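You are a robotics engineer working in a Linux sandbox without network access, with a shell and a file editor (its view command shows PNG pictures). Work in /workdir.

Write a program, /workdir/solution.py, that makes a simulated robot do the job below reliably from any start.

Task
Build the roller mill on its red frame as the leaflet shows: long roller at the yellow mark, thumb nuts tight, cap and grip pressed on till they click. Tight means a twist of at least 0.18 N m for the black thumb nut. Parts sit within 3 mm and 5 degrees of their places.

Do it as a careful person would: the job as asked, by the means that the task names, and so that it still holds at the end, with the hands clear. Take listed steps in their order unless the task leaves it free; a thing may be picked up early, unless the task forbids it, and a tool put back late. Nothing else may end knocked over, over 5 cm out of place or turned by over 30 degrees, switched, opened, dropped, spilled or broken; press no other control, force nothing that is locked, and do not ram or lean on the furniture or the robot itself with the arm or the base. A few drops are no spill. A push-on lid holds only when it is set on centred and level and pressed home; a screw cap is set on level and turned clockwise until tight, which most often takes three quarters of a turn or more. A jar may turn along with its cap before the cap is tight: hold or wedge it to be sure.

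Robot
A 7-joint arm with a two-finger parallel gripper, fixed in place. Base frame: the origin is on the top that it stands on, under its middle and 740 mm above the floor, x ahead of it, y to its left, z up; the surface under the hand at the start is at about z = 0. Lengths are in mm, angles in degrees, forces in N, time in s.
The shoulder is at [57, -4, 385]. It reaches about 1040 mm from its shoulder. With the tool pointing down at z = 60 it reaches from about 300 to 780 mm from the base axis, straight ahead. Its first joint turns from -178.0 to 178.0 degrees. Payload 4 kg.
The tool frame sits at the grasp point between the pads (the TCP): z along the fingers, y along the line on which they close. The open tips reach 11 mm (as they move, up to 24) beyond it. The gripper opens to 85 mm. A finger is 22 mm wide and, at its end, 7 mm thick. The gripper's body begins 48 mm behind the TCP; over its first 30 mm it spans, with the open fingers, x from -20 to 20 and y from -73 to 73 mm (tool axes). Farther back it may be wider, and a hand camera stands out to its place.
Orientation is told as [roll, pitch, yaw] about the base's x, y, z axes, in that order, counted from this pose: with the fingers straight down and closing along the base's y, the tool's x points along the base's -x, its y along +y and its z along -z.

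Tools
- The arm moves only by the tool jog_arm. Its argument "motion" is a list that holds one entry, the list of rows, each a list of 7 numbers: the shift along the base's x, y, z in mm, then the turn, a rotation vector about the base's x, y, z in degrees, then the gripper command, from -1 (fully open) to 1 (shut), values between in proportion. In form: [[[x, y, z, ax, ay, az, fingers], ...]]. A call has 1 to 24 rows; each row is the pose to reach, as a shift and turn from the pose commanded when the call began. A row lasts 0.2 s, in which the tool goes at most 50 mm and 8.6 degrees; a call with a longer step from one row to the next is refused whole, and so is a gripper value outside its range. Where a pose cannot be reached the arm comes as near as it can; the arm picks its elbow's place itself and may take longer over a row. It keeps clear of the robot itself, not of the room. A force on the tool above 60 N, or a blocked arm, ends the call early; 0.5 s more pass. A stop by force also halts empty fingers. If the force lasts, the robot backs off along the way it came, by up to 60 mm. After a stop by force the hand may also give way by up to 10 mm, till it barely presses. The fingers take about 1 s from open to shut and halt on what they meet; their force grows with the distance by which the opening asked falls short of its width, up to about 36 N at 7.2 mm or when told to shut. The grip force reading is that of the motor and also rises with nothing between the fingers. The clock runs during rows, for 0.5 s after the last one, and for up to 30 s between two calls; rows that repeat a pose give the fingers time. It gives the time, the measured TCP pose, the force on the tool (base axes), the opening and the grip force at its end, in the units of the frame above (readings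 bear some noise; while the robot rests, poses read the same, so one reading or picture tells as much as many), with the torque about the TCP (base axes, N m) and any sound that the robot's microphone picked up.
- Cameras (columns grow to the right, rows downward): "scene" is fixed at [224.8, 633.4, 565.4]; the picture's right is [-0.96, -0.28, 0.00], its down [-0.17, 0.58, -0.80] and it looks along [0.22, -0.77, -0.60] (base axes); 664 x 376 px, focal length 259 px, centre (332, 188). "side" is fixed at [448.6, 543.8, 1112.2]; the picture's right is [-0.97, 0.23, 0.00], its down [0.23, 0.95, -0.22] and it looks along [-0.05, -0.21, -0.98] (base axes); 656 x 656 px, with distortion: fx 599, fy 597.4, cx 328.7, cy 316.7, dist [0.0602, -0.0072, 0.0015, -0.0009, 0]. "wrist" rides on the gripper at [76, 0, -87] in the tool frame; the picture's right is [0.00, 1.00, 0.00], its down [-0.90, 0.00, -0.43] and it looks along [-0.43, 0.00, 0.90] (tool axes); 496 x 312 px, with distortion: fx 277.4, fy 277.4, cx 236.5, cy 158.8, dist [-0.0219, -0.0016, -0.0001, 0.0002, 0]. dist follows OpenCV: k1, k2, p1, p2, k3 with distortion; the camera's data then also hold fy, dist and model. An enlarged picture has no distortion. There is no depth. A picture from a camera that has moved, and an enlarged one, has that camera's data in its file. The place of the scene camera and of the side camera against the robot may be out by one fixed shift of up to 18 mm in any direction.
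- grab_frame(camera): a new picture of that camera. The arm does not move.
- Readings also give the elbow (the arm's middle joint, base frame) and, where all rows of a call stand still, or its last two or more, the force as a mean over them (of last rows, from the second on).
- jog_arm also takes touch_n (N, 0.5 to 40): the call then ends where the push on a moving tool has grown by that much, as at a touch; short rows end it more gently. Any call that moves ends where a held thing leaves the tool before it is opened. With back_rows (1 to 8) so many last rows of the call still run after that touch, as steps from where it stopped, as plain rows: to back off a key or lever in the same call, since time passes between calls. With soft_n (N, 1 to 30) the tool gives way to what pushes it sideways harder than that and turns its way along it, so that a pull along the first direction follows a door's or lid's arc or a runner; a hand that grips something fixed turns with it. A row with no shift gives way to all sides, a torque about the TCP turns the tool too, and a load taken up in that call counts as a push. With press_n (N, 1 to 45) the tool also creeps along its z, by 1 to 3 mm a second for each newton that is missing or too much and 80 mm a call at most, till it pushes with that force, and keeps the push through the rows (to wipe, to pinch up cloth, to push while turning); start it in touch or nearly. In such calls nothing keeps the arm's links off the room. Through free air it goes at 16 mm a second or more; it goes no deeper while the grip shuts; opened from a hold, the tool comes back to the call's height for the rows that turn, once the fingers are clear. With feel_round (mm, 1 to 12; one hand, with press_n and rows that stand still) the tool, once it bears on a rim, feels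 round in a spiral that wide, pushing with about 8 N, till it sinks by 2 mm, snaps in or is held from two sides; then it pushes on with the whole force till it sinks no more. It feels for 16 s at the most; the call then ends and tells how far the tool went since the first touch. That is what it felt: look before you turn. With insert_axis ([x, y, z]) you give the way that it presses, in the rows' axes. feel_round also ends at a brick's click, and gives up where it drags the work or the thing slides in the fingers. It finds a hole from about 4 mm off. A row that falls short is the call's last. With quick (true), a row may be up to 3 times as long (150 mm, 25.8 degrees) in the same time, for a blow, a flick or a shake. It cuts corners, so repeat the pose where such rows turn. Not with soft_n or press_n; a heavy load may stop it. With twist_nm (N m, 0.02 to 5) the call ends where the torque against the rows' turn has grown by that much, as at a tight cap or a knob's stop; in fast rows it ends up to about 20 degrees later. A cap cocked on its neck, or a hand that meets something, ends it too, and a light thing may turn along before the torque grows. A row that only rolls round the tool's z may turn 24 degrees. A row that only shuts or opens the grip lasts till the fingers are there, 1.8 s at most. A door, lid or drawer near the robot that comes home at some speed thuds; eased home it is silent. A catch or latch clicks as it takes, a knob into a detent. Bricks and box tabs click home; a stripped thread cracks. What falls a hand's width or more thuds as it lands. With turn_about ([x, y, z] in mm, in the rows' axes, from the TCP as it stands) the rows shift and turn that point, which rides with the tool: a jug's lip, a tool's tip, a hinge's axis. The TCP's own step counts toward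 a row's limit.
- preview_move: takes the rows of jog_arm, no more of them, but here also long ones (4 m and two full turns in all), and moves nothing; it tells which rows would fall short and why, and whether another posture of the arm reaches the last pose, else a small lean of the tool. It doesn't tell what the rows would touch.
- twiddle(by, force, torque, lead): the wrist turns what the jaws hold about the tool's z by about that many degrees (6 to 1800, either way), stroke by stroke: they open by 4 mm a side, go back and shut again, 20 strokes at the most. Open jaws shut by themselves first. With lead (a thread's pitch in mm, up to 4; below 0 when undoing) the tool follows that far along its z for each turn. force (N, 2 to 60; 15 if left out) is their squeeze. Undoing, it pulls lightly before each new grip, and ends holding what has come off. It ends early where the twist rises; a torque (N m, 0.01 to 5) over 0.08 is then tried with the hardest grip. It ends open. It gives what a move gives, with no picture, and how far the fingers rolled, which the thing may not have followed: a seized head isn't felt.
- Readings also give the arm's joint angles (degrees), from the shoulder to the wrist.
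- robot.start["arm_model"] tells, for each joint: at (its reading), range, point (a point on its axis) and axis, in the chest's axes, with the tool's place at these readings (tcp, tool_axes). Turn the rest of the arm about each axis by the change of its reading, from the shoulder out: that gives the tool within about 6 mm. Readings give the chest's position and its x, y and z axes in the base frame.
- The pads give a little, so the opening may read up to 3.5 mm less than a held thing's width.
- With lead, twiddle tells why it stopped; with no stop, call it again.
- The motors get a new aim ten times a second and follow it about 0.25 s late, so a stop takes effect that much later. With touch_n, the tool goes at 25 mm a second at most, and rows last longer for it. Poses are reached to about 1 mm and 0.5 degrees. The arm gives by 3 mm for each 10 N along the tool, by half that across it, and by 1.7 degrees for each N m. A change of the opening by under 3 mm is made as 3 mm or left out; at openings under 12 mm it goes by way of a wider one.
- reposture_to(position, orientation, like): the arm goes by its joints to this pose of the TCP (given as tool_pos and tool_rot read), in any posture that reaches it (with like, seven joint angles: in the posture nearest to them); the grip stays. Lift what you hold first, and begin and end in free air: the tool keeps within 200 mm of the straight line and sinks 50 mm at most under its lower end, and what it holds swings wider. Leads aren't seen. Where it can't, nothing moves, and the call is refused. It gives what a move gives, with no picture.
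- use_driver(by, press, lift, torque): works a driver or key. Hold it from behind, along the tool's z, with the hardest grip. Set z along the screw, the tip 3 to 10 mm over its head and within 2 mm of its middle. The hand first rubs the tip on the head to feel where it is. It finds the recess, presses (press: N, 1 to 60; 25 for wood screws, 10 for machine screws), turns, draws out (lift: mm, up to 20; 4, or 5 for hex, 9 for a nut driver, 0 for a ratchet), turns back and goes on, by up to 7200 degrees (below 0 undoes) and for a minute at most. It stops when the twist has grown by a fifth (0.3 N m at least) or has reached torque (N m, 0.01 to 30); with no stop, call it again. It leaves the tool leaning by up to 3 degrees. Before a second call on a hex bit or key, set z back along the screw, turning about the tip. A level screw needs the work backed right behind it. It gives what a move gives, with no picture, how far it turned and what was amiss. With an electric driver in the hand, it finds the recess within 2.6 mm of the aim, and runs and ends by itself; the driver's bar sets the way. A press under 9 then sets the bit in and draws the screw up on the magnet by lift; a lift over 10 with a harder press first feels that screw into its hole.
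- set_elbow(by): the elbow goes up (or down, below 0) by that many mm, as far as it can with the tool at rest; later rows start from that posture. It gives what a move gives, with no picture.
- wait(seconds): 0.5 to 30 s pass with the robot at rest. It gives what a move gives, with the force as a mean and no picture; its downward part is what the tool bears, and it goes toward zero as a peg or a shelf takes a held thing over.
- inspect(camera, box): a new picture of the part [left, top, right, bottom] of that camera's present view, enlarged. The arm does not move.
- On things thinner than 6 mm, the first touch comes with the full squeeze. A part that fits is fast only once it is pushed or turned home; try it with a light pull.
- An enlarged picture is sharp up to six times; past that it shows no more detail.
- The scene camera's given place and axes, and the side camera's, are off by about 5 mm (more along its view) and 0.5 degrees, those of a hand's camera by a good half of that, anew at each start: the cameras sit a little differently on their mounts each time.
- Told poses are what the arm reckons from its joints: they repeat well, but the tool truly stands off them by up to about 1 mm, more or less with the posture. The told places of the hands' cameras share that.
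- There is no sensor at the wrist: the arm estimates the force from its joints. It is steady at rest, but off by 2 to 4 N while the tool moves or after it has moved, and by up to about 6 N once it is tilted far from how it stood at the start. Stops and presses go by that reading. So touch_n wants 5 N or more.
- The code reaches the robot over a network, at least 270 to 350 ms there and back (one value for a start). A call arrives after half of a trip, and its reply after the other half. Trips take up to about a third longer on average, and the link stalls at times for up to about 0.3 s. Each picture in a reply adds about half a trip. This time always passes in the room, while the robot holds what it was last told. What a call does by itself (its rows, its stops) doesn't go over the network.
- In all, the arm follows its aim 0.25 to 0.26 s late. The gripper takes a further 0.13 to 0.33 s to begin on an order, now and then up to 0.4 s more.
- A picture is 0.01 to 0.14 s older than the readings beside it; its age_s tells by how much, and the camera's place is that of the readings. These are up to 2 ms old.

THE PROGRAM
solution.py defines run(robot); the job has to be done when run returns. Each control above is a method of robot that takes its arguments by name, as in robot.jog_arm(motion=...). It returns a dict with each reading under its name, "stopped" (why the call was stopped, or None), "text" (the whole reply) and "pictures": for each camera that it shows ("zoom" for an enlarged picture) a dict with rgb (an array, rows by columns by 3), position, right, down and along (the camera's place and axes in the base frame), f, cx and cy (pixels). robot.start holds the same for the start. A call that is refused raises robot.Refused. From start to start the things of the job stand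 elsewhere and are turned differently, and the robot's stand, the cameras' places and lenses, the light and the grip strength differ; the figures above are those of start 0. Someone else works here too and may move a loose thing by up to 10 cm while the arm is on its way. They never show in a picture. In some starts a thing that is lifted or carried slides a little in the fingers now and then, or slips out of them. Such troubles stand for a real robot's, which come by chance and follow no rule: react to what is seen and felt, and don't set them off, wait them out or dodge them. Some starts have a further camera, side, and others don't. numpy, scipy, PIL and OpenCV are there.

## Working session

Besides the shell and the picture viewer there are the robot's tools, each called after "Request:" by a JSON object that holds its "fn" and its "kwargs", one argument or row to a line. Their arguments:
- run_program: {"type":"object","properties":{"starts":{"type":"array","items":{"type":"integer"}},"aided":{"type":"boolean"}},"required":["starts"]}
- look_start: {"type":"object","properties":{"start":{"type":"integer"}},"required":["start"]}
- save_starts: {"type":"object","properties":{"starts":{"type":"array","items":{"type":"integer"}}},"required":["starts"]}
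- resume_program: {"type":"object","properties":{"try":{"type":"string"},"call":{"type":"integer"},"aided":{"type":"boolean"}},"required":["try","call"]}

Start 0 reads:
t: 0.0
tool_pos: [441.1, 92.4, 403.2]
tool_rot: [0.0, 0.0, 0.0]
wrist_force: [0.0, 0.0, 0.0]
moment: [0.0, 0.0, 0.0]
finger_gap: 85.1
grip_force: 0.0
joint angles: [-34.4, 27.3, -72.4, 91.6, 26.2, 80.6, 139.5]
elbow: [209.0, -113.9, 762.0]
chest position: [-0.1, 0.1, 384.7]
chest axes: [[1.0, 0.0, 0.0], [0.0, 1.0, 0.0], [0.0, 0.0, 1.0]]
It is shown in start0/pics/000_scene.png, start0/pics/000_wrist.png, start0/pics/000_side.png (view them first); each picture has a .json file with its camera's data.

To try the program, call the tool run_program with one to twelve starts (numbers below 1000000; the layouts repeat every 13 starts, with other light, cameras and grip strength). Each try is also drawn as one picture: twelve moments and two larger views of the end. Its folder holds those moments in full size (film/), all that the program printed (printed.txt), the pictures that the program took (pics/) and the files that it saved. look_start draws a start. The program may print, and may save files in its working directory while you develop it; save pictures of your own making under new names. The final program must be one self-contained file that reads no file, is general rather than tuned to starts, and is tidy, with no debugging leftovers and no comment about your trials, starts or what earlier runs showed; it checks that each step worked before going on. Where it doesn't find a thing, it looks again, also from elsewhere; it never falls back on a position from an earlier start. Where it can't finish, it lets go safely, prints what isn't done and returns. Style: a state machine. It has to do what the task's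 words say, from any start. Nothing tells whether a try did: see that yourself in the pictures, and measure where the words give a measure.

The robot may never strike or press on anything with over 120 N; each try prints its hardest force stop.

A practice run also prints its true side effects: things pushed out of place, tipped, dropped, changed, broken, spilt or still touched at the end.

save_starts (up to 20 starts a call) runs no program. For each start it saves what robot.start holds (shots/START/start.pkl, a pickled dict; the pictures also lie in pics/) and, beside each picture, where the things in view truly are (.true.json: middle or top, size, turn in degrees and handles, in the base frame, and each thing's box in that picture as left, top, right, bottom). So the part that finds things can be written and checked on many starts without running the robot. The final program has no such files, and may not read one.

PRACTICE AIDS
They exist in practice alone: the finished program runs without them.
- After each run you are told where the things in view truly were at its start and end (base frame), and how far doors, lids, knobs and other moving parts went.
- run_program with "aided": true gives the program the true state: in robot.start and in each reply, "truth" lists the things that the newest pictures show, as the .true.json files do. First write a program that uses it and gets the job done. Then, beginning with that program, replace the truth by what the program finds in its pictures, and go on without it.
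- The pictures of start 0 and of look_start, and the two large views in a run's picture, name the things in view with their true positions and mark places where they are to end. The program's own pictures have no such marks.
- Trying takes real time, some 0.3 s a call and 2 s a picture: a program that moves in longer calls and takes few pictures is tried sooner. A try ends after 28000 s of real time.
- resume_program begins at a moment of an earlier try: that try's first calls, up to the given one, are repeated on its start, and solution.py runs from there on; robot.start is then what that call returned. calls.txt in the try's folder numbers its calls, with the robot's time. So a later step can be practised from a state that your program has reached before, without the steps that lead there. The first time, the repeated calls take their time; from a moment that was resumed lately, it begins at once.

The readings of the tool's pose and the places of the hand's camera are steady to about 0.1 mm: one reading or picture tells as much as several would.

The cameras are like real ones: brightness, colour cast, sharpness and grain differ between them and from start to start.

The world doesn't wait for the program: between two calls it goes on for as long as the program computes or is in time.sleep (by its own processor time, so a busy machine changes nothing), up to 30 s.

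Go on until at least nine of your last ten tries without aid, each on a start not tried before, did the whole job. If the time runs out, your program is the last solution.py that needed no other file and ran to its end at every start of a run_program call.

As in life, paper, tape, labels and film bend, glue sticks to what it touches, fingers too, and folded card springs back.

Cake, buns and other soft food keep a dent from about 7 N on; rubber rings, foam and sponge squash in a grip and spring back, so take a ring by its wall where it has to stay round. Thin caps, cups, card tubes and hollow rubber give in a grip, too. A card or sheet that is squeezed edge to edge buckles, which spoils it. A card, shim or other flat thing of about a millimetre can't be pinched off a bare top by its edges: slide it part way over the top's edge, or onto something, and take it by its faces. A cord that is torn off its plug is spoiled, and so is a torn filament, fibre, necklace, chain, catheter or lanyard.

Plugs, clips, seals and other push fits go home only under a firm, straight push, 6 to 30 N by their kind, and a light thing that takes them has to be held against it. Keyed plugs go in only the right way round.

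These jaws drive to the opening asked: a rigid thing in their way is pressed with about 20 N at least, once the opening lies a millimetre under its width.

```bash
cd /workdir; ls -laR . | head -50; cat start0/pics/*.json; nproc; free -g; python3 -c "import cv2, scipy, numpy, PIL; print(cv2.__version__, scipy.__version__, numpy.__version__, PIL.__version__)"; python3 --version
```

```text
.:
total 16
drwxr-xr-x  4 agent agent 4096 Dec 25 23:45 .
drwxr-xr-x 22 root  root  4096 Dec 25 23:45 ..
drwxr-xr-x  2 agent agent 4096 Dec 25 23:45 pics
drwxr-xr-x  3 agent agent 4096 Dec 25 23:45 start0

./pics:
total 8
drwxr-xr-x 2 agent agent 4096 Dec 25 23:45 .
drwxr-xr-x 4 agent agent 4096 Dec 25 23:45 ..

./start0:
total 12
drwxr-xr-x 3 agent agent 4096 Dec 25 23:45 .
drwxr-xr-x 4 agent agent 4096 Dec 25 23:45 ..
drwxr-xr-x 2 agent agent 4096 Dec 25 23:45 pics

./start0/pics:
total 1260
drwxr-xr-x 2 agent agent   4096 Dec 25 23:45 .
drwxr-xr-x 3 agent agent   4096 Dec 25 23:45 ..
-rw-r--r-- 1 agent agent    194 Jan  1  1970 000_scene.json
-rw-r--r-- 1 agent agent 411566 Jan  1  1970 000_scene.png
-rw-r--r-- 1 agent agent    275 Jan  1  1970 000_side.json
-rw-r--r-- 1 agent agent 603253 Jan  1  1970 000_side.png
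-rw-r--r-- 1 agent agent    270 Jan  1  1970 000_wrist.json
-rw-r--r-- 1 agent agent 248115 Jan  1  1970 000_wrist.png
{"position": [224.8, 633.4, 565.4], "right": [-0.96, -0.2801, 0.0], "down": [-0.1678, 0.5752, -0.8006], "along": [0.2242, -0.7686, -0.5992], "f": 258.7, "cx": 332.0, "cy": 188.0, "age_s": 0.114}{"position": [448.6, 543.8, 1112.2], "right": [-0.9724, 0.2335, 0.0], "down": [0.2278, 0.9486, -0.2198], "along": [-0.0513, -0.2137, -0.9755], "f": 599.0, "cx": 328.7, "cy": 316.7, "fy": 597.4, "dist": [0.0602, -0.0072, 0.0015, -0.0009, 0], "model": "radial", "age_s": 0.114}{"position": [364.0, 91.3, 490.0], "right": [-0.0, 1.0, -0.0013], "down": [0.9036, 0.0006, 0.4284], "along": [0.4284, -0.0011, -0.9036], "f": 277.4, "cx": 236.5, "cy": 158.8, "fy": 277.4, "dist": [-0.0219, -0.0016, -0.0001, 0.0002, 0], "model": "radial", "age_s": 0.024}2
               total        used        free      shared  buff/cache   available
Mem:               3           0           3           0           0           3
Swap:              0           0           0
4.12.0 1.16.1 2.3.5 12.3.0
Python 3.13.15
```

View /workdir/start0/pics/000_scene.png

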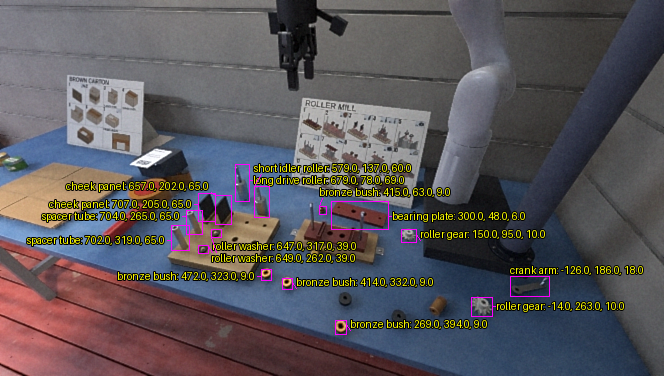

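View /workdir/start0/pics/000_wrist.png

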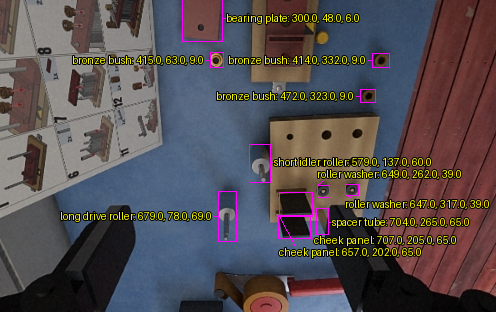

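View /workdir/start0/pics/000_side.png

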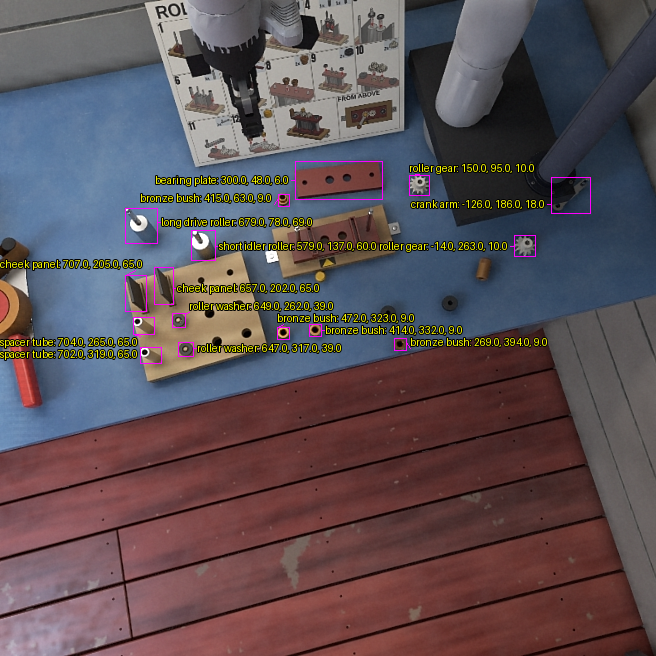

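Request:
{"fn": "save_starts", "kwargs": {
  "starts": [0,1,2,3,4,5,6,7,8,9,10,11,12]
}}

```text
shots/0: start.pkl, pics/000_scene.true.json, pics/000_wrist.true.json, pics/000_side.true.json
shots/1: start.pkl, pics/000_scene.true.json, pics/000_wrist.true.json, pics/000_side.true.json
shots/2: start.pkl, pics/000_scene.true.json, pics/000_wrist.true.json, pics/000_side.true.json
shots/3: start.pkl, pics/000_scene.true.json, pics/000_wrist.true.json, pics/000_side.true.json
shots/4: start.pkl, pics/000_scene.true.json, pics/000_wrist.true.json, pics/000_side.true.json
shots/5: start.pkl, pics/000_scene.true.json, pics/000_wrist.true.json, pics/000_side.true.json
shots/6: start.pkl, pics/000_scene.true.json, pics/000_wrist.true.json, pics/000_side.true.json
shots/7: start.pkl, pics/000_scene.true.json, pics/000_wrist.true.json, pics/000_side.true.json
shots/8: start.pkl, pics/000_scene.true.json, pics/000_wrist.true.json, pics/000_side.true.json
shots/9: start.pkl, pics/000_scene.true.json, pics/000_wrist.true.json, pics/000_side.true.json
shots/10: start.pkl, pics/000_scene.true.json, pics/000_wrist.true.json, pics/000_side.true.json
shots/11: start.pkl, pics/000_scene.true.json, pics/000_wrist.true.json, pics/000_side.true.json
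shots/12: start.pkl, pics/000_scene.true.json, pics/000_wrist.true.json, pics/000_side.true.json
```

```bash
cd /workdir; ls -R shots/0; cat shots/0/pics/000_side.true.json; echo; python3 -c "
import pickle
s=pickle.load(open('shots/0/start.pkl','rb'))
for k,v in s.items():
    if k=='pictures':
        for c,p in v.items(): print(c,{a:(b if a!='rgb' else b.shape) for a,b in p.items()})
    else: print(k,':',v)
"
```

```text
shots/0:
pics
start.pkl

shots/0/pics:
000_scene.json
000_scene.png
000_scene.true.json
000_side.json
000_side.png
000_side.true.json
000_wrist.json
000_wrist.png
000_wrist.true.json
{"time_s": 0.0, "things": [{"name": "bronze bush", "centre": [414.0, 332.0, 9.0], "size": [22.0, 21.0, 18.0], "yaw": 148.0, "tilt": 0, "foot_top_z": [0.0, 18.0], "box": [309, 324, 321, 336]}, {"name": "bronze bush", "centre": [415.0, 63.0, 9.0], "size": [22.0, 21.0, 18.0], "yaw": -7.0, "tilt": 180, "foot_top_z": [0.0, 18.0], "box": [278, 194, 289, 206]}, {"name": "long drive roller", "centre": [679.0, 78.0, 69.0], "size": [32.0, 32.0, 138.0], "yaw": 147.0, "tilt": 0, "foot_top_z": [0.0, 138.0], "box": [125, 208, 157, 243]}, {"name": "roller washer", "centre": [647.0, 317.0, 39.0], "size": [24.0, 24.0, 5.0], "yaw": -177.0, "tilt": 0, "foot_top_z": [36.0, 41.0], "box": [178, 342, 193, 356]}, {"name": "spacer tube", "centre": [702.0, 319.0, 65.0], "size": [16.0, 15.0, 74.0], "yaw": -177.0, "tilt": 0, "foot_top_z": [28.0, 102.0], "box": [140, 347, 161, 363]}, {"name": "cheek panel", "centre": [707.0, 205.0, 65.0], "size": [5.0, 50.0, 73.0], "yaw": -177.0, "tilt": 0, "foot_top_z": [28.0, 101.0], "box": [125, 275, 146, 311]}, {"name": "roller gear", "centre": [-14.0, 263.0, 10.0], "size": [39.0, 39.0, 20.0], "yaw": -135.0, "tilt": 0, "foot_top_z": [0.0, 20.0], "box": [514, 235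, 535, 256]}, {"name": "bronze bush", "centre": [472.0, 323.0, 9.0], "size": [22.0, 21.0, 18.0], "yaw": -22.0, "tilt": 0, "foot_top_z": [0.0, 18.0], "box": [277, 327, 289, 339]}, {"name": "bronze bush", "centre": [269.0, 394.0, 9.0], "size": [22.0, 21.0, 18.0], "yaw": 139.0, "tilt": 0, "foot_top_z": [0.0, 18.0], "box": [394, 338, 406, 350]}, {"name": "short idler roller", "centre": [579.0, 137.0, 60.0], "size": [32.0, 32.0, 119.0], "yaw": 40.0, "tilt": 0, "foot_top_z": [0.0, 119.0], "box": [191, 230, 215, 260]}, {"name": "roller washer", "centre": [649.0, 262.0, 39.0], "size": [24.0, 24.0, 5.0], "yaw": -177.0, "tilt": 0, "foot_top_z": [36.0, 41.0], "box": [172, 313, 185, 327]}, {"name": "spacer tube", "centre": [704.0, 265.0, 65.0], "size": [16.0, 15.0, 74.0], "yaw": -177.0, "tilt": 0, "foot_top_z": [28.0, 102.0], "box": [133, 317, 154, 334]}, {"name": "cheek panel", "centre": [657.0, 202.0, 65.0], "size": [5.0, 50.0, 73.0], "yaw": -177.0, "tilt": 0, "foot_top_z": [28.0, 101.0], "box": [154, 267, 173, 304]}, {"name": "roller gear", "centre": [150.0, 95.0, 10.0], "size": [39.0, 39.0, 20.0], "yaw": 156.0, "tilt": 0, "foot_top_z": [0.0, 20.0], "box": [409, 175, 429, 195]}, {"name": "bearing plate", "centre": [300.0, 48.0, 6.0], "size": [166.0, 56.0, 12.0], "yaw": 174.0, "tilt": 0, "foot_top_z": [0.0, 12.0], "box": [295, 161, 382, 199]}, {"name": "crank arm", "centre": [-126.0, 186.0, 18.0], "size": [85.0, 21.0, 36.0], "yaw": -152.0, "tilt": 0, "foot_top_z": [0.0, 36.0], "box": [551, 177, 590, 213]}]}
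stopped : None
text : t: 0.0
tool_pos: [441.1, 92.4, 403.2]
tool_rot: [0.0, 0.0, 0.0]
wrist_force: [0.0, 0.0, 0.0]
moment: [0.0, 0.0, 0.0]
finger_gap: 85.1
grip_force: 0.0
joint angles: [-34.4, 27.3, -72.4, 91.6, 26.2, 80.6, 139.5]
elbow: [209.0, -113.9, 762.0]
chest position: [-0.1, 0.1, 384.7]
chest axes: [[1.0, 0.0, 0.0], [0.0, 1.0, 0.0], [0.0, 0.0, 1.0]]
t : 0.0
tool_pos : [441.1, 92.4, 403.2]
tool_rot : [0.0, 0.0, 0.0]
wrist_force : [0.0, 0.0, 0.0]
moment : [0.0, 0.0, 0.0]
finger_gap : 85.1
grip_force : 0.0
joint angles : [-34.4, 27.3, -72.4, 91.6, 26.2, 80.6, 139.5]
elbow : [209.0, -113.9, 762.0]
chest position : [-0.1, 0.1, 384.7]
chest axes : [[1.0, 0.0, 0.0], [0.0, 1.0, 0.0], [0.0, 0.0, 1.0]]
scene {'position': array([224.8, 633.4, 565.4]), 'right': array([-0.96  , -0.2801,  0.    ]), 'down': array([-0.1678,  0.5752, -0.8006]), 'along': array([ 0.2242, -0.7686, -0.5992]), 'f': 258.7, 'cx': 332.0, 'cy': 188.0, 'age_s': 0.114, 'rgb': (376, 664, 3)}
wrist {'position': array([364. ,  91.3, 490. ]), 'right': array([-0.    ,  1.    , -0.0013]), 'down': array([9.036e-01, 6.000e-04, 4.284e-01]), 'along': array([ 0.4284, -0.0011, -0.9036]), 'f': 277.4, 'cx': 236.5, 'cy': 158.8, 'fy': 277.4, 'dist': array([-0.0219, -0.0016, -0.0001,  0.0002,  0.    ]), 'model': 'radial', 'age_s': 0.024, 'rgb': (312, 496, 3)}
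side {'position': array([ 448.6,  543.8, 1112.2]), 'right': array([-0.9724,  0.2335,  0.    ]), 'down': array([ 0.2278,  0.9486, -0.2198]), 'along': array([-0.0513, -0.2137, -0.9755]), 'f': 599.0, 'cx': 328.7, 'cy': 316.7, 'fy': 597.4, 'dist': array([ 0.0602, -0.0072,  0.0015, -0.0009,  0.    ]), 'model': 'radial', 'age_s': 0.114, 'rgb': (656, 656, 3)}
arm_model : {'at': [-34.44, 27.26, -72.38, 91.63, 26.24, 80.57, 139.46], 'range': [[-175.0, 175.0], [-126.0, 126.0], [-175.0, 175.0], [2.0, 145.0], [-175.0, 175.0], [-117.0, 117.0], [-175.0, 175.0]], 'point': [[60.0, 0.0, -128.3], [57.0, -4.4, 0.0], [132.8, -64.2, 187.0], [209.0, -114.0, 376.8], [361.9, 24.2, 345.5], [441.2, 92.3, 328.1], [441.0, 92.4, 160.6]], 'axis': [[0.0, 0.0, 1.0], [0.5655, 0.8247, 0.0], [-0.3778, 0.2591, -0.8889], [-0.5276, 0.7287, 0.4366], [-0.7498, -0.641, 0.1639], [-0.6498, 0.7601, 0.0005], [0.0003, -0.0003, 1.0]], 'slides': [False, False, False, False, False, False, False], 'tcp': [441.0, 92.5, 18.6], 'tool_axes': [[-1.0, 0.0004, 0.0003], [0.0004, 1.0, 0.0003], [-0.0003, 0.0003, -1.0]]}
```

Request:
{"fn": "look_start", "kwargs": {
  "start": 1
}}

```text
t: 0.0
tool_pos: [485.9, 154.3, 313.2]
tool_rot: [0.0, -0.1, 0.0]
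wrist_force: [0.0, 0.0, 0.0]
moment: [0.0, 0.0, 0.0]
finger_gap: 85.2
grip_force: 0.1
joint angles: [-8.2, 31.0, -43.2, 92.0, 22.7, 66.0, 139.7]
elbow: [270.1, -37.0, 747.9]
chest position: [-0.0, 0.0, 384.6]
chest axes: [[1.0, 0.0, 0.0], [0.0, 1.0, 0.0], [0.0, 0.0, 1.0]]
pictures: runs/002_start1/pics/000_scene.png, runs/002_start1/pics/000_wrist.png, runs/002_start1/pics/000_side.png
```

```bash
cd /workdir; python3 -c "
import json,glob,pickle
for i in range(13):
    s=pickle.load(open(f'shots/{i}/start.pkl','rb'))
    print('=== start',i,s['tool_pos'],s['tool_rot'],s['chest position'],s['joint angles'])
    for c,p in s['pictures'].items(): print('  ',c,p['position'],p['along'],p['f'],p['rgb'].shape,p.get('dist'))
    seen={}
    for f in glob.glob(f'shots/{i}/pics/*.true.json'):
        for t in json.load(open(f))['things']:
            seen[(t['name'],tuple(t['centre']))]=t
    for k in sorted(seen):
        t=seen[k]; print('    ',t['name'],t['centre'],t['size'],t['yaw'],t['tilt'],{a:b for a,b in t.items() if a not in('name','centre','size','yaw','tilt','box','foot_top_z')})
"
```

```text
=== start 0 [441.1, 92.4, 403.2] [0.0, 0.0, 0.0] [-0.1, 0.1, 384.7] [-34.4, 27.3, -72.4, 91.6, 26.2, 80.6, 139.5]
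   scene [224.8 633.4 565.4] [ 0.2242 -0.7686 -0.5992] 258.7 (376, 664, 3) None
   wrist [364.   91.3 490. ] [ 0.4284 -0.0011 -0.9036] 277.4 (312, 496, 3) [-0.0219 -0.0016 -0.0001  0.0002  0.    ]
   side [ 448.6  543.8 1112.2] [-0.0513 -0.2137 -0.9755] 599.0 (656, 656, 3) [ 0.0602 -0.0072  0.0015 -0.0009  0.    ]
     bearing plate [300.0, 48.0, 6.0] [166.0, 56.0, 12.0] 174.0 0 {}
     bronze bush [269.0, 394.0, 9.0] [22.0, 21.0, 18.0] 139.0 0 {}
     bronze bush [414.0, 332.0, 9.0] [22.0, 21.0, 18.0] 148.0 0 {}
     bronze bush [415.0, 63.0, 9.0] [22.0, 21.0, 18.0] -7.0 180 {}
     bronze bush [472.0, 323.0, 9.0] [22.0, 21.0, 18.0] -22.0 0 {}
     cheek panel [657.0, 202.0, 65.0] [5.0, 50.0, 73.0] -177.0 0 {}
     cheek panel [707.0, 205.0, 65.0] [5.0, 50.0, 73.0] -177.0 0 {}
     crank arm [-126.0, 186.0, 18.0] [85.0, 21.0, 36.0] -152.0 0 {}
     long drive roller [679.0, 78.0, 69.0] [32.0, 32.0, 138.0] 147.0 0 {}
     roller gear [-14.0, 263.0, 10.0] [39.0, 39.0, 20.0] -135.0 0 {}
     roller gear [150.0, 95.0, 10.0] [39.0, 39.0, 20.0] 156.0 0 {}
     roller washer [647.0, 317.0, 39.0] [24.0, 24.0, 5.0] -177.0 0 {}
     roller washer [649.0, 262.0, 39.0] [24.0, 24.0, 5.0] -177.0 0 {}
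     short idler roller [579.0, 137.0, 60.0] [32.0, 32.0, 119.0] 40.0 0 {}
     spacer tube [702.0, 319.0, 65.0] [16.0, 15.0, 74.0] -177.0 0 {}
     spacer tube [704.0, 265.0, 65.0] [16.0, 15.0, 74.0] -177.0 0 {}
=== start 1 [485.9, 154.3, 313.2] [0.0, -0.1, 0.0] [-0.0, 0.0, 384.6] [-8.2, 31.0, -43.2, 92.0, 22.7, 66.0, 139.7]
   scene [399.4 493.1 717.9] [-0.0296 -0.3204 -0.9468] 277.2 (376, 664, 3) None
   wrist [410.6 153.7 399.7] [ 0.4323  0.0015 -0.9017] 277.4 (312, 496, 3) [-0.0219 -0.0016 -0.0001  0.0002  0.    ]
   side [ 664.7  481.7 1029.7] [-0.1626 -0.1749 -0.9711] 617.7 (656, 656, 3) [ 0.0602 -0.0072  0.0015 -0.0009  0.    ]
     bearing plate [249.0, 103.0, 6.0] [166.0, 56.0, 12.0] 164.0 0 {}
     bronze bush [383.0, 103.0, 9.0] [22.0, 21.0, 18.0] -61.0 0 {}
     bronze bush [483.0, 129.0, 9.0] [22.0, 21.0, 18.0] -26.0 0 {}
     bronze bush [641.0, 83.0, 9.0] [22.0, 21.0, 18.0] 56.0 0 {}
     bronze bush [644.0, 418.0, 9.0] [22.0, 21.0, 18.0] -129.0 0 {}
     cheek panel [683.0, 222.0, 65.0] [5.0, 50.0, 73.0] 178.0 0 {}
     cheek panel [733.0, 220.0, 65.0] [5.0, 50.0, 73.0] 178.0 0 {}
     crank arm [175.0, 251.0, 18.0] [85.0, 21.0, 36.0] -61.0 0 {}
     long drive roller [735.0, 135.0, 69.0] [32.0, 32.0, 138.0] 125.0 0 {}
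     roller gear [63.0, 306.0, 10.0] [39.0, 39.0, 20.0] -3.0 0 {}
     roller gear [415.0, 386.0, 10.0] [39.0, 39.0, 20.0] 25.0 0 {}
     roller washer [680.0, 282.0, 39.0] [24.0, 24.0, 5.0] 178.0 0 {}
     roller washer [683.0, 337.0, 39.0] [24.0, 24.0, 5.0] 178.0 0 {}
     short idler roller [595.0, 133.0, 60.0] [32.0, 32.0, 119.0] 35.0 0 {}
     spacer tube [735.0, 280.0, 65.0] [16.0, 15.0, 74.0] 178.0 0 {}
     spacer tube [738.0, 335.0, 65.0] [16.0, 15.0, 74.0] 178.0 0 {}
=== start 2 [228.2, 393.5, 317.1] [0.0, 0.0, 0.0] [-0.0, -0.1, 384.7] [62.9, 21.4, -5.1, 97.3, 2.1, 61.4, 111.3]
   scene [396.6 635.6 562.6] [-0.157  -0.666  -0.7292] 284.0 (376, 664, 3) None
   wrist [152.8 392.4 404. ] [ 0.4303  0.0016 -0.9027] 277.4 (312, 496, 3) [-0.0219 -0.0016 -0.0001  0.0002  0.    ]
   side [ 374.   180.1 1120.4] [ 0.0879  0.123  -0.9885] 648.0 (656, 656, 3) [ 0.0602 -0.0072  0.0015 -0.0009  0.    ]
     bearing plate [191.0, 107.0, 6.0] [166.0, 56.0, 12.0] -163.0 0 {}
     bronze bush [387.0, 432.0, 9.0] [22.0, 21.0, 18.0] 41.0 0 {}
     bronze bush [448.0, 82.0, 9.0] [22.0, 21.0, 18.0] -46.0 0 {}
     bronze bush [476.0, 316.0, 9.0] [22.0, 21.0, 18.0] 138.0 0 {}
     bronze bush [817.0, 356.0, 9.0] [22.0, 21.0, 18.0] -24.0 0 {}
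     cheek panel [744.0, 154.0, 65.0] [5.0, 50.0, 73.0] -159.0 0 {}
     cheek panel [790.0, 172.0, 65.0] [5.0, 50.0, 73.0] -159.0 0 {}
     crank arm [-31.0, 285.0, 18.0] [85.0, 21.0, 36.0] -90.0 0 {}
     long drive roller [562.0, 153.0, 69.0] [32.0, 32.0, 138.0] 168.0 0 {}
     roller gear [257.0, 354.0, 10.0] [39.0, 39.0, 20.0] -113.0 0 {}
     roller gear [365.0, 49.0, 10.0] [39.0, 39.0, 20.0] -31.0 0 {}
     roller washer [697.0, 260.0, 39.0] [24.0, 24.0, 5.0] -159.0 0 {}
     roller washer [717.0, 208.0, 39.0] [24.0, 24.0, 5.0] -159.0 0 {}
     short idler roller [481.0, 144.0, 60.0] [32.0, 32.0, 119.0] 103.0 0 {}
     spacer tube [749.0, 280.0, 65.0] [16.0, 15.0, 74.0] -159.0 0 {}
     spacer tube [769.0, 228.0, 65.0] [16.0, 15.0, 74.0] -159.0 0 {}
=== start 3 [541.7, -43.0, 379.2] [0.0, 0.0, 0.0] [-0.1, -0.1, 384.8] [24.2, 30.0, 49.0, 80.3, -22.5, 79.8, -155.1]
   scene [ 55.  489.1 721.5] [ 0.2348 -0.5102 -0.8274] 230.2 (376, 664, 3) None
   wrist [465.  -42.1 465.8] [ 0.4303  0.0017 -0.9027] 277.4 (312, 496, 3) [-0.0219 -0.0016 -0.0001  0.0002  0.    ]
   side [ 559.   573.9 1075.4] [-0.1161 -0.1774 -0.9773] 596.0 (656, 656, 3) [ 0.0602 -0.0072  0.0015 -0.0009  0.    ]
     bearing plate [261.0, 138.0, 6.0] [166.0, 56.0, 12.0] 19.0 0 {}
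     bronze bush [357.0, 435.0, 9.0] [22.0, 21.0, 18.0] 121.0 0 {}
     bronze bush [487.0, 257.0, 23.0] [22.0, 21.0, 18.0] -34.0 0 {}
     bronze bush [491.0, 363.0, 9.0] [22.0, 21.0, 18.0] -66.0 0 {}
     bronze bush [506.0, 493.0, 9.0] [22.0, 21.0, 18.0] 87.0 0 {}
     cheek panel [689.0, 282.0, 65.0] [5.0, 50.0, 73.0] 173.0 0 {}
     cheek panel [738.0, 276.0, 65.0] [5.0, 50.0, 73.0] 173.0 0 {}
     crank arm [114.0, 458.0, 18.0] [85.0, 21.0, 36.0] 78.0 0 {}
     long drive roller [705.0, 185.0, 69.0] [32.0, 32.0, 138.0] -128.0 0 {}
     roller gear [35.0, 480.0, 10.0] [39.0, 39.0, 20.0] 87.0 0 {}
     roller gear [455.0, 162.0, 10.0] [39.0, 39.0, 20.0] 164.0 0 {}
     roller washer [691.0, 342.0, 39.0] [24.0, 24.0, 5.0] 173.0 0 {}
     roller washer [698.0, 397.0, 39.0] [24.0, 24.0, 5.0] 173.0 0 {}
     short idler roller [589.0, 125.0, 60.0] [32.0, 32.0, 119.0] -35.0 0 {}
     spacer tube [746.0, 335.0, 65.0] [16.0, 15.0, 74.0] 173.0 0 {}
     spacer tube [753.0, 390.0, 65.0] [16.0, 15.0, 74.0] 173.0 0 {}
=== start 4 [466.6, 279.2, 353.0] [0.1, -0.1, -0.1] [-0.1, 0.1, 384.9] [25.4, 28.3, -14.4, 80.1, 7.1, 72.4, 139.7]
   scene [396.  635.6 562.8] [-0.1896 -0.6667 -0.7208] 302.1 (376, 664, 3) None
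   wrist [390.6 279.6 439.8] [ 4.312e-01  6.000e-04 -9.023e-01] 277.4 (312, 496, 3) [-0.0219 -0.0016 -0.0001  0.0002  0.    ]
   side [ 205.   611.2 1063.2] [ 0.2367 -0.219  -0.9466] 617.0 (656, 656, 3) [ 0.0602 -0.0072  0.0015 -0.0009  0.    ]
     bearing plate [177.0, 119.0, 6.0] [166.0, 56.0, 12.0] -178.0 0 {}
     bronze bush [354.0, 487.0, 9.0] [22.0, 21.0, 18.0] -174.0 0 {}
     bronze bush [417.0, 126.0, 9.0] [22.0, 21.0, 18.0] -139.0 0 {}
     bronze bush [503.0, 184.0, 9.0] [22.0, 21.0, 18.0] 57.0 0 {}
     bronze bush [506.0, 452.0, 9.0] [22.0, 21.0, 18.0] -130.0 0 {}
     cheek panel [662.0, 260.0, 65.0] [5.0, 50.0, 73.0] -178.0 0 {}
     cheek panel [712.0, 262.0, 65.0] [5.0, 50.0, 73.0] -178.0 0 {}
     crank arm [54.0, 429.0, 18.0] [85.0, 21.0, 36.0] 97.0 0 {}
     long drive roller [665.0, 167.0, 69.0] [32.0, 32.0, 138.0] 113.0 0 {}
     roller gear [1.0, 286.0, 10.0] [39.0, 39.0, 20.0] -157.0 0 {}
     roller gear [173.0, 353.0, 10.0] [39.0, 39.0, 20.0] 4.0 0 {}
     roller washer [653.0, 375.0, 39.0] [24.0, 24.0, 5.0] -178.0 0 {}
     roller washer [655.0, 320.0, 39.0] [24.0, 24.0, 5.0] -178.0 0 {}
     short idler roller [568.0, 132.0, 60.0] [32.0, 32.0, 119.0] 22.0 0 {}
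     spacer tube [708.0, 377.0, 65.0] [16.0, 15.0, 74.0] -178.0 0 {}
     spacer tube [710.0, 322.0, 65.0] [16.0, 15.0, 74.0] -178.0 0 {}
=== start 5 [430.4, 162.1, 374.1] [0.0, 0.0, 0.0] [0.1, 0.2, 384.6] [-7.0, 19.8, -41.5, 94.0, 13.7, 71.5, 142.8]
   scene [400.4 484.3 563.5] [ 0.0156 -0.7257 -0.6878] 294.2 (376, 664, 3) None
   wrist [354.4 161.1 460.8] [ 4.289e-01 -3.000e-04 -9.034e-01] 277.4 (312, 496, 3) [-0.0219 -0.0016 -0.0001  0.0002  0.    ]
   side [ 757.1   61.8 1073.5] [-0.1855 -0.0827 -0.9792] 661.3 (656, 656, 3) [ 0.0602 -0.0072  0.0015 -0.0009  0.    ]
     bearing plate [218.0, 152.0, 6.0] [166.0, 56.0, 12.0] 163.0 0 {}
     bronze bush [420.0, -195.0, 9.0] [22.0, 21.0, 18.0] -96.0 0 {}
     bronze bush [523.0, -3.0, 9.0] [22.0, 21.0, 18.0] -65.0 0 {}
     bronze bush [692.0, 12.0, 9.0] [22.0, 21.0, 18.0] 80.0 0 {}
     bronze bush [813.0, -150.0, 9.0] [22.0, 21.0, 18.0] 49.0 0 {}
     cheek panel [667.0, -291.0, 65.0] [5.0, 50.0, 73.0] 136.0 0 {}
     cheek panel [703.0, -326.0, 65.0] [5.0, 50.0, 73.0] 136.0 0 {}
     crank arm [257.0, 292.0, 18.0] [85.0, 21.0, 36.0] 44.0 0 {}
     long drive roller [560.0, -312.0, 69.0] [32.0, 32.0, 138.0] 61.0 0 {}
     roller gear [303.0, 246.0, 10.0] [39.0, 39.0, 20.0] 103.0 0 {}
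     roller gear [330.0, -85.0, 10.0] [39.0, 39.0, 20.0] -54.0 0 {}
     roller washer [705.0, -244.0, 39.0] [24.0, 24.0, 5.0] 136.0 0 {}
     roller washer [744.0, -205.0, 39.0] [24.0, 24.0, 5.0] 136.0 0 {}
     short idler roller [478.0, -250.0, 60.0] [32.0, 32.0, 119.0] 36.0 0 {}
     spacer tube [745.0, -283.0, 65.0] [16.0, 15.0, 74.0] 136.0 0 {}
     spacer tube [783.0, -243.0, 65.0] [16.0, 15.0, 74.0] 136.0 0 {}
=== start 6 [192.3, 417.6, 393.6] [0.0, 0.0, -0.1] [-0.0, 0.0, 384.9] [69.0, 18.8, -4.5, 86.2, 1.5, 75.1, 106.2]
   scene [396.  634.5 563.9] [-0.1844 -0.7197 -0.6693] 288.3 (376, 664, 3) None
   wrist [117.3 417.4 480.2] [ 4.309e-01 -5.000e-04 -9.024e-01] 277.4 (312, 496, 3) [-0.0219 -0.0016 -0.0001  0.0002  0.    ]
   side [ 449.2  452.2 1080.9] [ 0.0078 -0.1199 -0.9928] 609.4 (656, 656, 3) [ 0.0602 -0.0072  0.0015 -0.0009  0.    ]
     bearing plate [183.0, 128.0, 6.0] [166.0, 56.0, 12.0] -6.0 0 {}
     bronze bush [489.0, 133.0, 9.0] [22.0, 21.0, 18.0] -124.0 0 {}
     bronze bush [514.0, 427.0, 10.0] [22.0, 21.0, 18.0] 12.0 73 {}
     bronze bush [519.0, 322.0, 9.0] [22.0, 21.0, 18.0] 130.0 0 {}
     bronze bush [688.0, 110.0, 9.0] [22.0, 21.0, 18.0] 96.0 0 {}
     cheek panel [704.0, 197.0, 65.0] [5.0, 50.0, 73.0] 165.0 0 {}
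     cheek panel [752.0, 183.0, 65.0] [5.0, 50.0, 73.0] 165.0 0 {}
     crank arm [85.0, 272.0, 18.0] [85.0, 21.0, 36.0] 65.0 0 {}
     long drive roller [621.0, 95.0, 69.0] [32.0, 32.0, 138.0] -161.0 0 {}
     roller gear [251.0, 291.0, 10.0] [39.0, 39.0, 20.0] 96.0 0 {}
     roller gear [479.0, 384.0, 10.0] [39.0, 39.0, 20.0] 106.0 0 {}
     roller washer [715.0, 256.0, 39.0] [24.0, 24.0, 5.0] 165.0 0 {}
     roller washer [729.0, 309.0, 39.0] [24.0, 24.0, 5.0] 165.0 0 {}
     short idler roller [588.0, 91.0, 16.0] [32.0, 32.0, 119.0] -11.0 90 {}
     spacer tube [768.0, 241.0, 65.0] [16.0, 15.0, 74.0] 165.0 0 {}
     spacer tube [782.0, 294.0, 65.0] [16.0, 15.0, 74.0] 165.0 0 {}
=== start 7 [447.5, 102.6, 360.1] [0.0, 0.1, 0.0] [-0.0, -0.2, 384.9] [-15.9, 20.2, -41.5, 96.3, 14.1, 69.0, 151.1]
   scene [ 61.  643.9 720.8] [ 0.5115 -0.279  -0.8127] 224.4 (376, 664, 3) None
   wrist [370.4 102.7 447. ] [ 0.4295  0.003  -0.903 ] 277.4 (312, 496, 3) [-0.0219 -0.0016 -0.0001  0.0002  0.    ]
   side [1064.4  777.4  761.8] [-0.585  -0.4457 -0.6776] 723.0 (656, 656, 3) [ 0.0602 -0.0072  0.0015 -0.0009  0.    ]
     bearing plate [90.0, 301.0, 6.0] [166.0, 56.0, 12.0] -170.0 0 {}
     bronze bush [365.0, 373.0, 9.0] [22.0, 21.0, 18.0] 88.0 180 {}
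     bronze bush [536.0, 294.0, 9.0] [22.0, 21.0, 18.0] 145.0 180 {}
     bronze bush [751.0, 176.0, 9.0] [22.0, 21.0, 18.0] 20.0 0 {}
     bronze bush [774.0, 460.0, 9.0] [22.0, 21.0, 18.0] -94.0 0 {}
     cheek panel [693.0, 259.0, 65.0] [5.0, 50.0, 73.0] 176.0 0 {}
     cheek panel [743.0, 255.0, 65.0] [5.0, 50.0, 73.0] 176.0 0 {}
     crank arm [408.0, 425.0, 18.0] [85.0, 21.0, 36.0] 70.0 0 {}
     long drive roller [656.0, 167.0, 69.0] [32.0, 32.0, 138.0] 33.0 0 {}
     roller gear [-61.0, 326.0, 10.0] [39.0, 39.0, 20.0] -62.0 0 {}
     roller gear [161.0, 403.0, 10.0] [39.0, 39.0, 20.0] -103.0 0 {}
     roller washer [692.0, 319.0, 39.0] [24.0, 24.0, 5.0] 176.0 0 {}
     roller washer [696.0, 374.0, 39.0] [24.0, 24.0, 5.0] 176.0 0 {}
     short idler roller [577.0, 166.0, 60.0] [32.0, 32.0, 119.0] 13.0 0 {}
     spacer tube [747.0, 315.0, 65.0] [16.0, 15.0, 74.0] 176.0 0 {}
     spacer tube [751.0, 370.0, 65.0] [16.0, 15.0, 74.0] 176.0 0 {}
=== start 8 [547.8, -27.4, 399.0] [-0.1, -0.1, -0.1] [0.0, -0.0, 384.8] [25.7, 30.0, 49.6, 76.6, -22.5, 83.3, -157.6]
   scene [ 48.5 634.  724. ] [-0.0731 -0.7426 -0.6657] 233.8 (376, 664, 3) None
   wrist [471.6 -28.2 485.6] [ 0.4327 -0.0016 -0.9016] 277.4 (312, 496, 3) [-0.0219 -0.0016 -0.0001  0.0002  0.    ]
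   side [956.2 638.5 837.5] [-0.5136 -0.3813 -0.7686] 712.8 (656, 656, 3) [ 0.0602 -0.0072  0.0015 -0.0009  0.    ]
     bearing plate [-72.0, 307.0, 6.0] [166.0, 56.0, 12.0] 1.0 0 {}
     bronze bush [330.0, 303.0, 9.0] [22.0, 21.0, 18.0] -8.0 0 {}
     bronze bush [424.0, 333.0, 9.0] [22.0, 21.0, 18.0] -113.0 0 {}
     bronze bush [640.0, 381.0, 9.0] [22.0, 21.0, 18.0] 89.0 0 {}
     bronze bush [796.0, 338.0, 9.0] [22.0, 21.0, 18.0] 12.0 0 {}
     cheek panel [678.0, 185.0, 65.0] [5.0, 50.0, 73.0] -178.0 0 {}
     cheek panel [728.0, 186.0, 65.0] [5.0, 50.0, 73.0] -178.0 0 {}
     crank arm [278.0, 88.0, 18.0] [85.0, 21.0, 36.0] -64.0 0 {}
     long drive roller [618.0, 95.0, 69.0] [32.0, 32.0, 138.0] -173.0 0 {}
     roller gear [187.0, 291.0, 10.0] [39.0, 39.0, 20.0] 146.0 0 {}
     roller gear [468.0, 109.0, 10.0] [39.0, 39.0, 20.0] 57.0 0 {}
     roller washer [669.0, 299.0, 39.0] [24.0, 24.0, 5.0] -178.0 0 {}
     roller washer [671.0, 244.0, 39.0] [24.0, 24.0, 5.0] -178.0 0 {}
     short idler roller [553.0, 90.0, 60.0] [32.0, 32.0, 119.0] 94.0 0 {}
     spacer tube [724.0, 301.0, 65.0] [16.0, 15.0, 74.0] -178.0 0 {}
     spacer tube [726.0, 246.0, 65.0] [16.0, 15.0, 74.0] -178.0 0 {}
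=== start 9 [450.0, 95.0, 380.7] [0.0, 0.0, 0.0] [0.1, 0.0, 384.7] [-19.6, 19.9, -45.2, 93.5, 14.6, 72.7, 151.7]
   scene [227.8 488.5 721.8] [ 0.3587 -0.5321 -0.767 ] 225.2 (376, 664, 3) None
   wrist [373.7  96.1 467.5] [ 4.304e-01  3.000e-04 -9.026e-01] 277.4 (312, 496, 3) [-0.0219 -0.0016 -0.0001  0.0002  0.    ]
   side [ 581.6  685.4 1383.4] [-0.1091 -0.3412 -0.9337] 879.3 (656, 656, 3) [ 0.0602 -0.0072  0.0015 -0.0009  0.    ]
     bearing plate [230.0, -14.0, 6.0] [166.0, 56.0, 12.0] -176.0 0 {}
     bronze bush [392.0, 25.0, 9.0] [22.0, 21.0, 18.0] -110.0 0 {}
     bronze bush [457.0, 231.0, 9.0] [22.0, 21.0, 18.0] -175.0 0 {}
     bronze bush [469.0, 25.0, 9.0] [22.0, 21.0, 18.0] -119.0 0 {}
     bronze bush [602.0, 24.0, 9.0] [22.0, 21.0, 18.0] 139.0 0 {}
     cheek panel [740.0, 144.0, 65.0] [5.0, 50.0, 73.0] 179.0 0 {}
     cheek panel [790.0, 143.0, 65.0] [5.0, 50.0, 73.0] 179.0 0 {}
     crank arm [150.0, 132.0, 18.0] [85.0, 21.0, 36.0] -135.0 0 {}
     long drive roller [559.0, -35.0, 69.0] [32.0, 32.0, 138.0] 7.0 0 {}
     roller gear [192.0, 241.0, 10.0] [39.0, 39.0, 20.0] -110.0 0 {}
     roller gear [381.0, 294.0, 10.0] [39.0, 39.0, 20.0] 136.0 0 {}
     roller washer [736.0, 204.0, 39.0] [24.0, 24.0, 5.0] 179.0 0 {}
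     roller washer [736.0, 259.0, 39.0] [24.0, 24.0, 5.0] 179.0 0 {}
     short idler roller [519.0, 33.0, 16.0] [32.0, 32.0, 119.0] -179.0 90 {}
     spacer tube [791.0, 203.0, 65.0] [16.0, 15.0, 74.0] 179.0 0 {}
     spacer tube [791.0, 258.0, 65.0] [16.0, 15.0, 74.0] 179.0 0 {}
=== start 10 [187.1, 420.1, 370.2] [0.1, 0.0, 0.0] [-0.1, -0.1, 384.6] [69.3, 19.8, -5.2, 89.1, 1.8, 71.1, 105.2]
   scene [392.7 490.1 720.6] [-0.3388 -0.4556 -0.8232] 201.6 (376, 664, 3) None
   wrist [111.1 421.  456.7] [ 4.313e-01  9.000e-04 -9.022e-01] 277.4 (312, 496, 3) [-0.0219 -0.0016 -0.0001  0.0002  0.    ]
   side [ 429.2  249.5 1125.1] [-0.008   0.0974 -0.9952] 597.5 (656, 656, 3) [ 0.0602 -0.0072  0.0015 -0.0009  0.    ]
     bearing plate [386.0, 97.0, 6.0] [166.0, 56.0, 12.0] 178.0 0 {}
     bronze bush [508.0, 82.0, 9.0] [22.0, 21.0, 18.0] 90.0 0 {}
     bronze bush [520.0, 278.0, 9.0] [22.0, 21.0, 18.0] -110.0 0 {}
     bronze bush [618.0, 422.0, 9.0] [22.0, 21.0, 18.0] -87.0 0 {}
     bronze bush [627.0, 85.0, 9.0] [22.0, 21.0, 18.0] -97.0 0 {}
     cheek panel [700.0, 218.0, 65.0] [5.0, 50.0, 73.0] 171.0 0 {}
     cheek panel [750.0, 210.0, 65.0] [5.0, 50.0, 73.0] 171.0 0 {}
     crank arm [169.0, 206.0, 18.0] [85.0, 21.0, 36.0] -156.0 0 {}
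     long drive roller [561.0, 136.0, 69.0] [32.0, 32.0, 138.0] -65.0 0 {}
     roller gear [235.0, 112.0, 10.0] [39.0, 39.0, 20.0] 150.0 0 {}
     roller gear [304.0, 343.0, 10.0] [39.0, 39.0, 20.0] 22.0 0 {}
     roller washer [705.0, 278.0, 39.0] [24.0, 24.0, 5.0] 171.0 0 {}
     roller washer [714.0, 333.0, 39.0] [24.0, 24.0, 5.0] 171.0 0 {}
     short idler roller [497.0, 191.0, 74.0] [32.0, 32.0, 119.0] 167.0 0 {}
     spacer tube [759.0, 270.0, 65.0] [16.0, 15.0, 74.0] 171.0 0 {}
     spacer tube [768.0, 324.0, 65.0] [16.0, 15.0, 74.0] 171.0 0 {}
=== start 11 [338.4, 311.4, 393.4] [0.0, 0.0, -0.1] [-0.0, 0.1, 384.7] [45.5, 16.1, -3.4, 89.9, 1.0, 74.0, 131.0]
   scene [ 57.6 492.  559.8] [ 0.3545 -0.3709 -0.8583] 201.6 (376, 664, 3) None
   wrist [261.7 312.3 480.1] [ 0.4298 -0.0014 -0.9029] 277.4 (312, 496, 3) [-0.0219 -0.0016 -0.0001  0.0002  0.    ]
   side [ 581.1  531.6 1089.4] [-0.0994 -0.1654 -0.9812] 607.1 (656, 656, 3) [ 0.0602 -0.0072  0.0015 -0.0009  0.    ]
     bearing plate [238.0, 127.0, 6.0] [166.0, 56.0, 12.0] 112.0 0 {}
     bronze bush [327.0, 362.0, 9.0] [22.0, 21.0, 18.0] 122.0 0 {}
     bronze bush [385.0, 357.0, 9.0] [22.0, 21.0, 18.0] 94.0 0 {}
     bronze bush [513.0, 148.0, 9.0] [22.0, 21.0, 18.0] -172.0 0 {}
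     bronze bush [610.0, 409.0, 9.0] [22.0, 21.0, 18.0] 26.0 0 {}
     cheek panel [720.0, 207.0, 65.0] [5.0, 50.0, 73.0] 180.0 0 {}
     cheek panel [770.0, 207.0, 65.0] [5.0, 50.0, 73.0] 180.0 0 {}
     crank arm [-21.0, 377.0, 18.0] [85.0, 21.0, 36.0] -69.0 0 {}
     long drive roller [725.0, 117.0, 69.0] [32.0, 32.0, 138.0] 34.0 0 {}
     roller gear [219.0, 308.0, 10.0] [39.0, 39.0, 20.0] 3.0 0 {}
     roller gear [393.0, 106.0, 10.0] [39.0, 39.0, 20.0] -42.0 0 {}
     roller washer [715.0, 267.0, 39.0] [24.0, 24.0, 5.0] 180.0 0 {}
     roller washer [715.0, 322.0, 39.0] [24.0, 24.0, 5.0] 180.0 0 {}
     short idler roller [643.0, 121.0, 60.0] [32.0, 32.0, 119.0] -158.0 0 {}
     spacer tube [770.0, 267.0, 65.0] [16.0, 15.0, 74.0] 180.0 0 {}
     spacer tube [770.0, 322.0, 65.0] [16.0, 15.0, 74.0] 180.0 0 {}
=== start 12 [167.2, 428.3, 385.0] [0.0, -0.1, 0.0] [0.2, 0.1, 384.8] [73.5, 19.4, -3.2, 86.7, 1.2, 73.8, 103.1]
   scene [402.7 635.  723.2] [ 0.1234 -0.6973 -0.7061] 252.5 (376, 664, 3) None
   wrist [ 92.1 428.8 471.6] [ 0.4311  0.0016 -0.9023] 277.4 (312, 496, 3) [-0.0219 -0.0016 -0.0001  0.0002  0.    ]
   side [ 567.5  610.7 1040.6] [-0.1228 -0.237  -0.9637] 682.9 (656, 656, 3) [ 0.0602 -0.0072  0.0015 -0.0009  0.    ]
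     bearing plate [194.0, 168.0, 6.0] [166.0, 56.0, 12.0] 143.0 0 {}
     bronze bush [330.0, 337.0, 9.0] [22.0, 21.0, 18.0] 7.0 0 {}
     bronze bush [374.0, 366.0, 9.0] [22.0, 21.0, 18.0] 160.0 0 {}
     bronze bush [418.0, 303.0, 9.0] [22.0, 21.0, 18.0] 62.0 0 {}
     bronze bush [817.0, 339.0, 9.0] [22.0, 21.0, 18.0] 62.0 0 {}
     cheek panel [692.0, 235.0, 65.0] [5.0, 50.0, 73.0] -169.0 0 {}
     cheek panel [741.0, 244.0, 65.0] [5.0, 50.0, 73.0] -169.0 0 {}
     crank arm [224.0, 390.0, 18.0] [85.0, 21.0, 36.0] -26.0 0 {}
     long drive roller [689.0, 133.0, 69.0] [32.0, 32.0, 138.0] -107.0 0 {}
     roller gear [255.0, 299.0, 10.0] [39.0, 39.0, 20.0] -72.0 0 {}
     roller gear [373.0, 111.0, 10.0] [39.0, 39.0, 20.0] 36.0 0 {}
     roller washer [666.0, 347.0, 39.0] [24.0, 24.0, 5.0] -169.0 0 {}
     roller washer [676.0, 293.0, 39.0] [24.0, 24.0, 5.0] -169.0 0 {}
     short idler roller [614.0, 161.0, 60.0] [32.0, 32.0, 119.0] 98.0 0 {}
     spacer tube [720.0, 357.0, 65.0] [16.0, 15.0, 74.0] -169.0 0 {}
     spacer tube [730.0, 303.0, 65.0] [16.0, 15.0, 74.0] -169.0 0 {}
```

View /workdir/runs/002_start1/pics/000_scene.png

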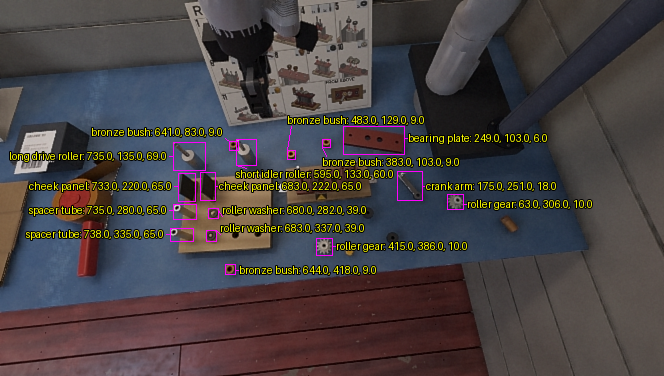

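```bash
cd /workdir; mkdir -p dev view; cat > dev/mont.py <<'E'
import sys,cv2,numpy as np
def mont(files,out,cols,scale=1.0):
    ims=[cv2.imread(f) if isinstance(f,str) else f for f in files]
    ims=[cv2.resize(i,None,fx=scale,fy=scale,interpolation=cv2.INTER_AREA if scale<1 else cv2.INTER_CUBIC) for i in ims]
    h=max(i.shape[0] for i in ims);w=max(i.shape[1] for i in ims)
    rows=(len(ims)+cols-1)//cols
    M=np.zeros((rows*h,cols*w,3),np.uint8)
    for k,i in enumerate(ims):
        M[k//cols*h:k//cols*h+i.shape[0],k%cols*w:k%cols*w+i.shape[1]]=i
        if isinstance(files[k],str): cv2.putText(M,files[k][-28:],(k%cols*w+3,k//cols*h+12),0,0.4,(0,255,255),1)
    cv2.imwrite(out,M)
if __name__=='__main__':
    mont(sys.argv[4:],sys.argv[1],int(sys.argv[2]),float(sys.argv[3]))
E
python3 dev/mont.py view/a.png 3 1 shots/{1,2,3,4,5,6}/pics/000_side.png; python3 dev/mont.py view/b.png 3 1 shots/{7,8,9,10,11,12}/pics/000_side.png
cat > solution.py <<'E'
import numpy as np
def run(robot):
    print(robot.start.keys())
    print(robot.start.get('truth'))
    r=robot.inspect(camera='side',box=[140,0,410,170])
    print(r['text'])
    print({k:(v if k!='rgb' else v.shape) for k,v in r['pictures']['zoom'].items()})
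    r=robot.inspect(camera='scene',box=[290,85,440,185])
    print({k:(v if k!='rgb' else v.shape) for k,v in r['pictures']['zoom'].items()})
    r=robot.inspect(camera='side',box=[260,180,410,300])
    print({k:(v if k!='rgb' else v.shape) for k,v in r['pictures']['zoom'].items()})
    r=robot.inspect(camera='wrist',box=[0,0,170,210])
    print({k:(v if k!='rgb' else v.shape) for k,v in r['pictures']['zoom'].items()})
    r=robot.jog_arm(motion=[[[0,40,0,0,0,0,-1],[0,80,0,0,0,0,-1],[0,120,0,0,0,0,-1]]])
    print(r['text']); print(r.keys(), r['pictures'].keys())
    r=robot.inspect(camera='side',box=[140,0,410,170])
    r=robot.grab_frame(camera='wrist')
    print(r['text']); print(r.keys(), r['pictures'].keys())
E
```

```text
(no output)
```

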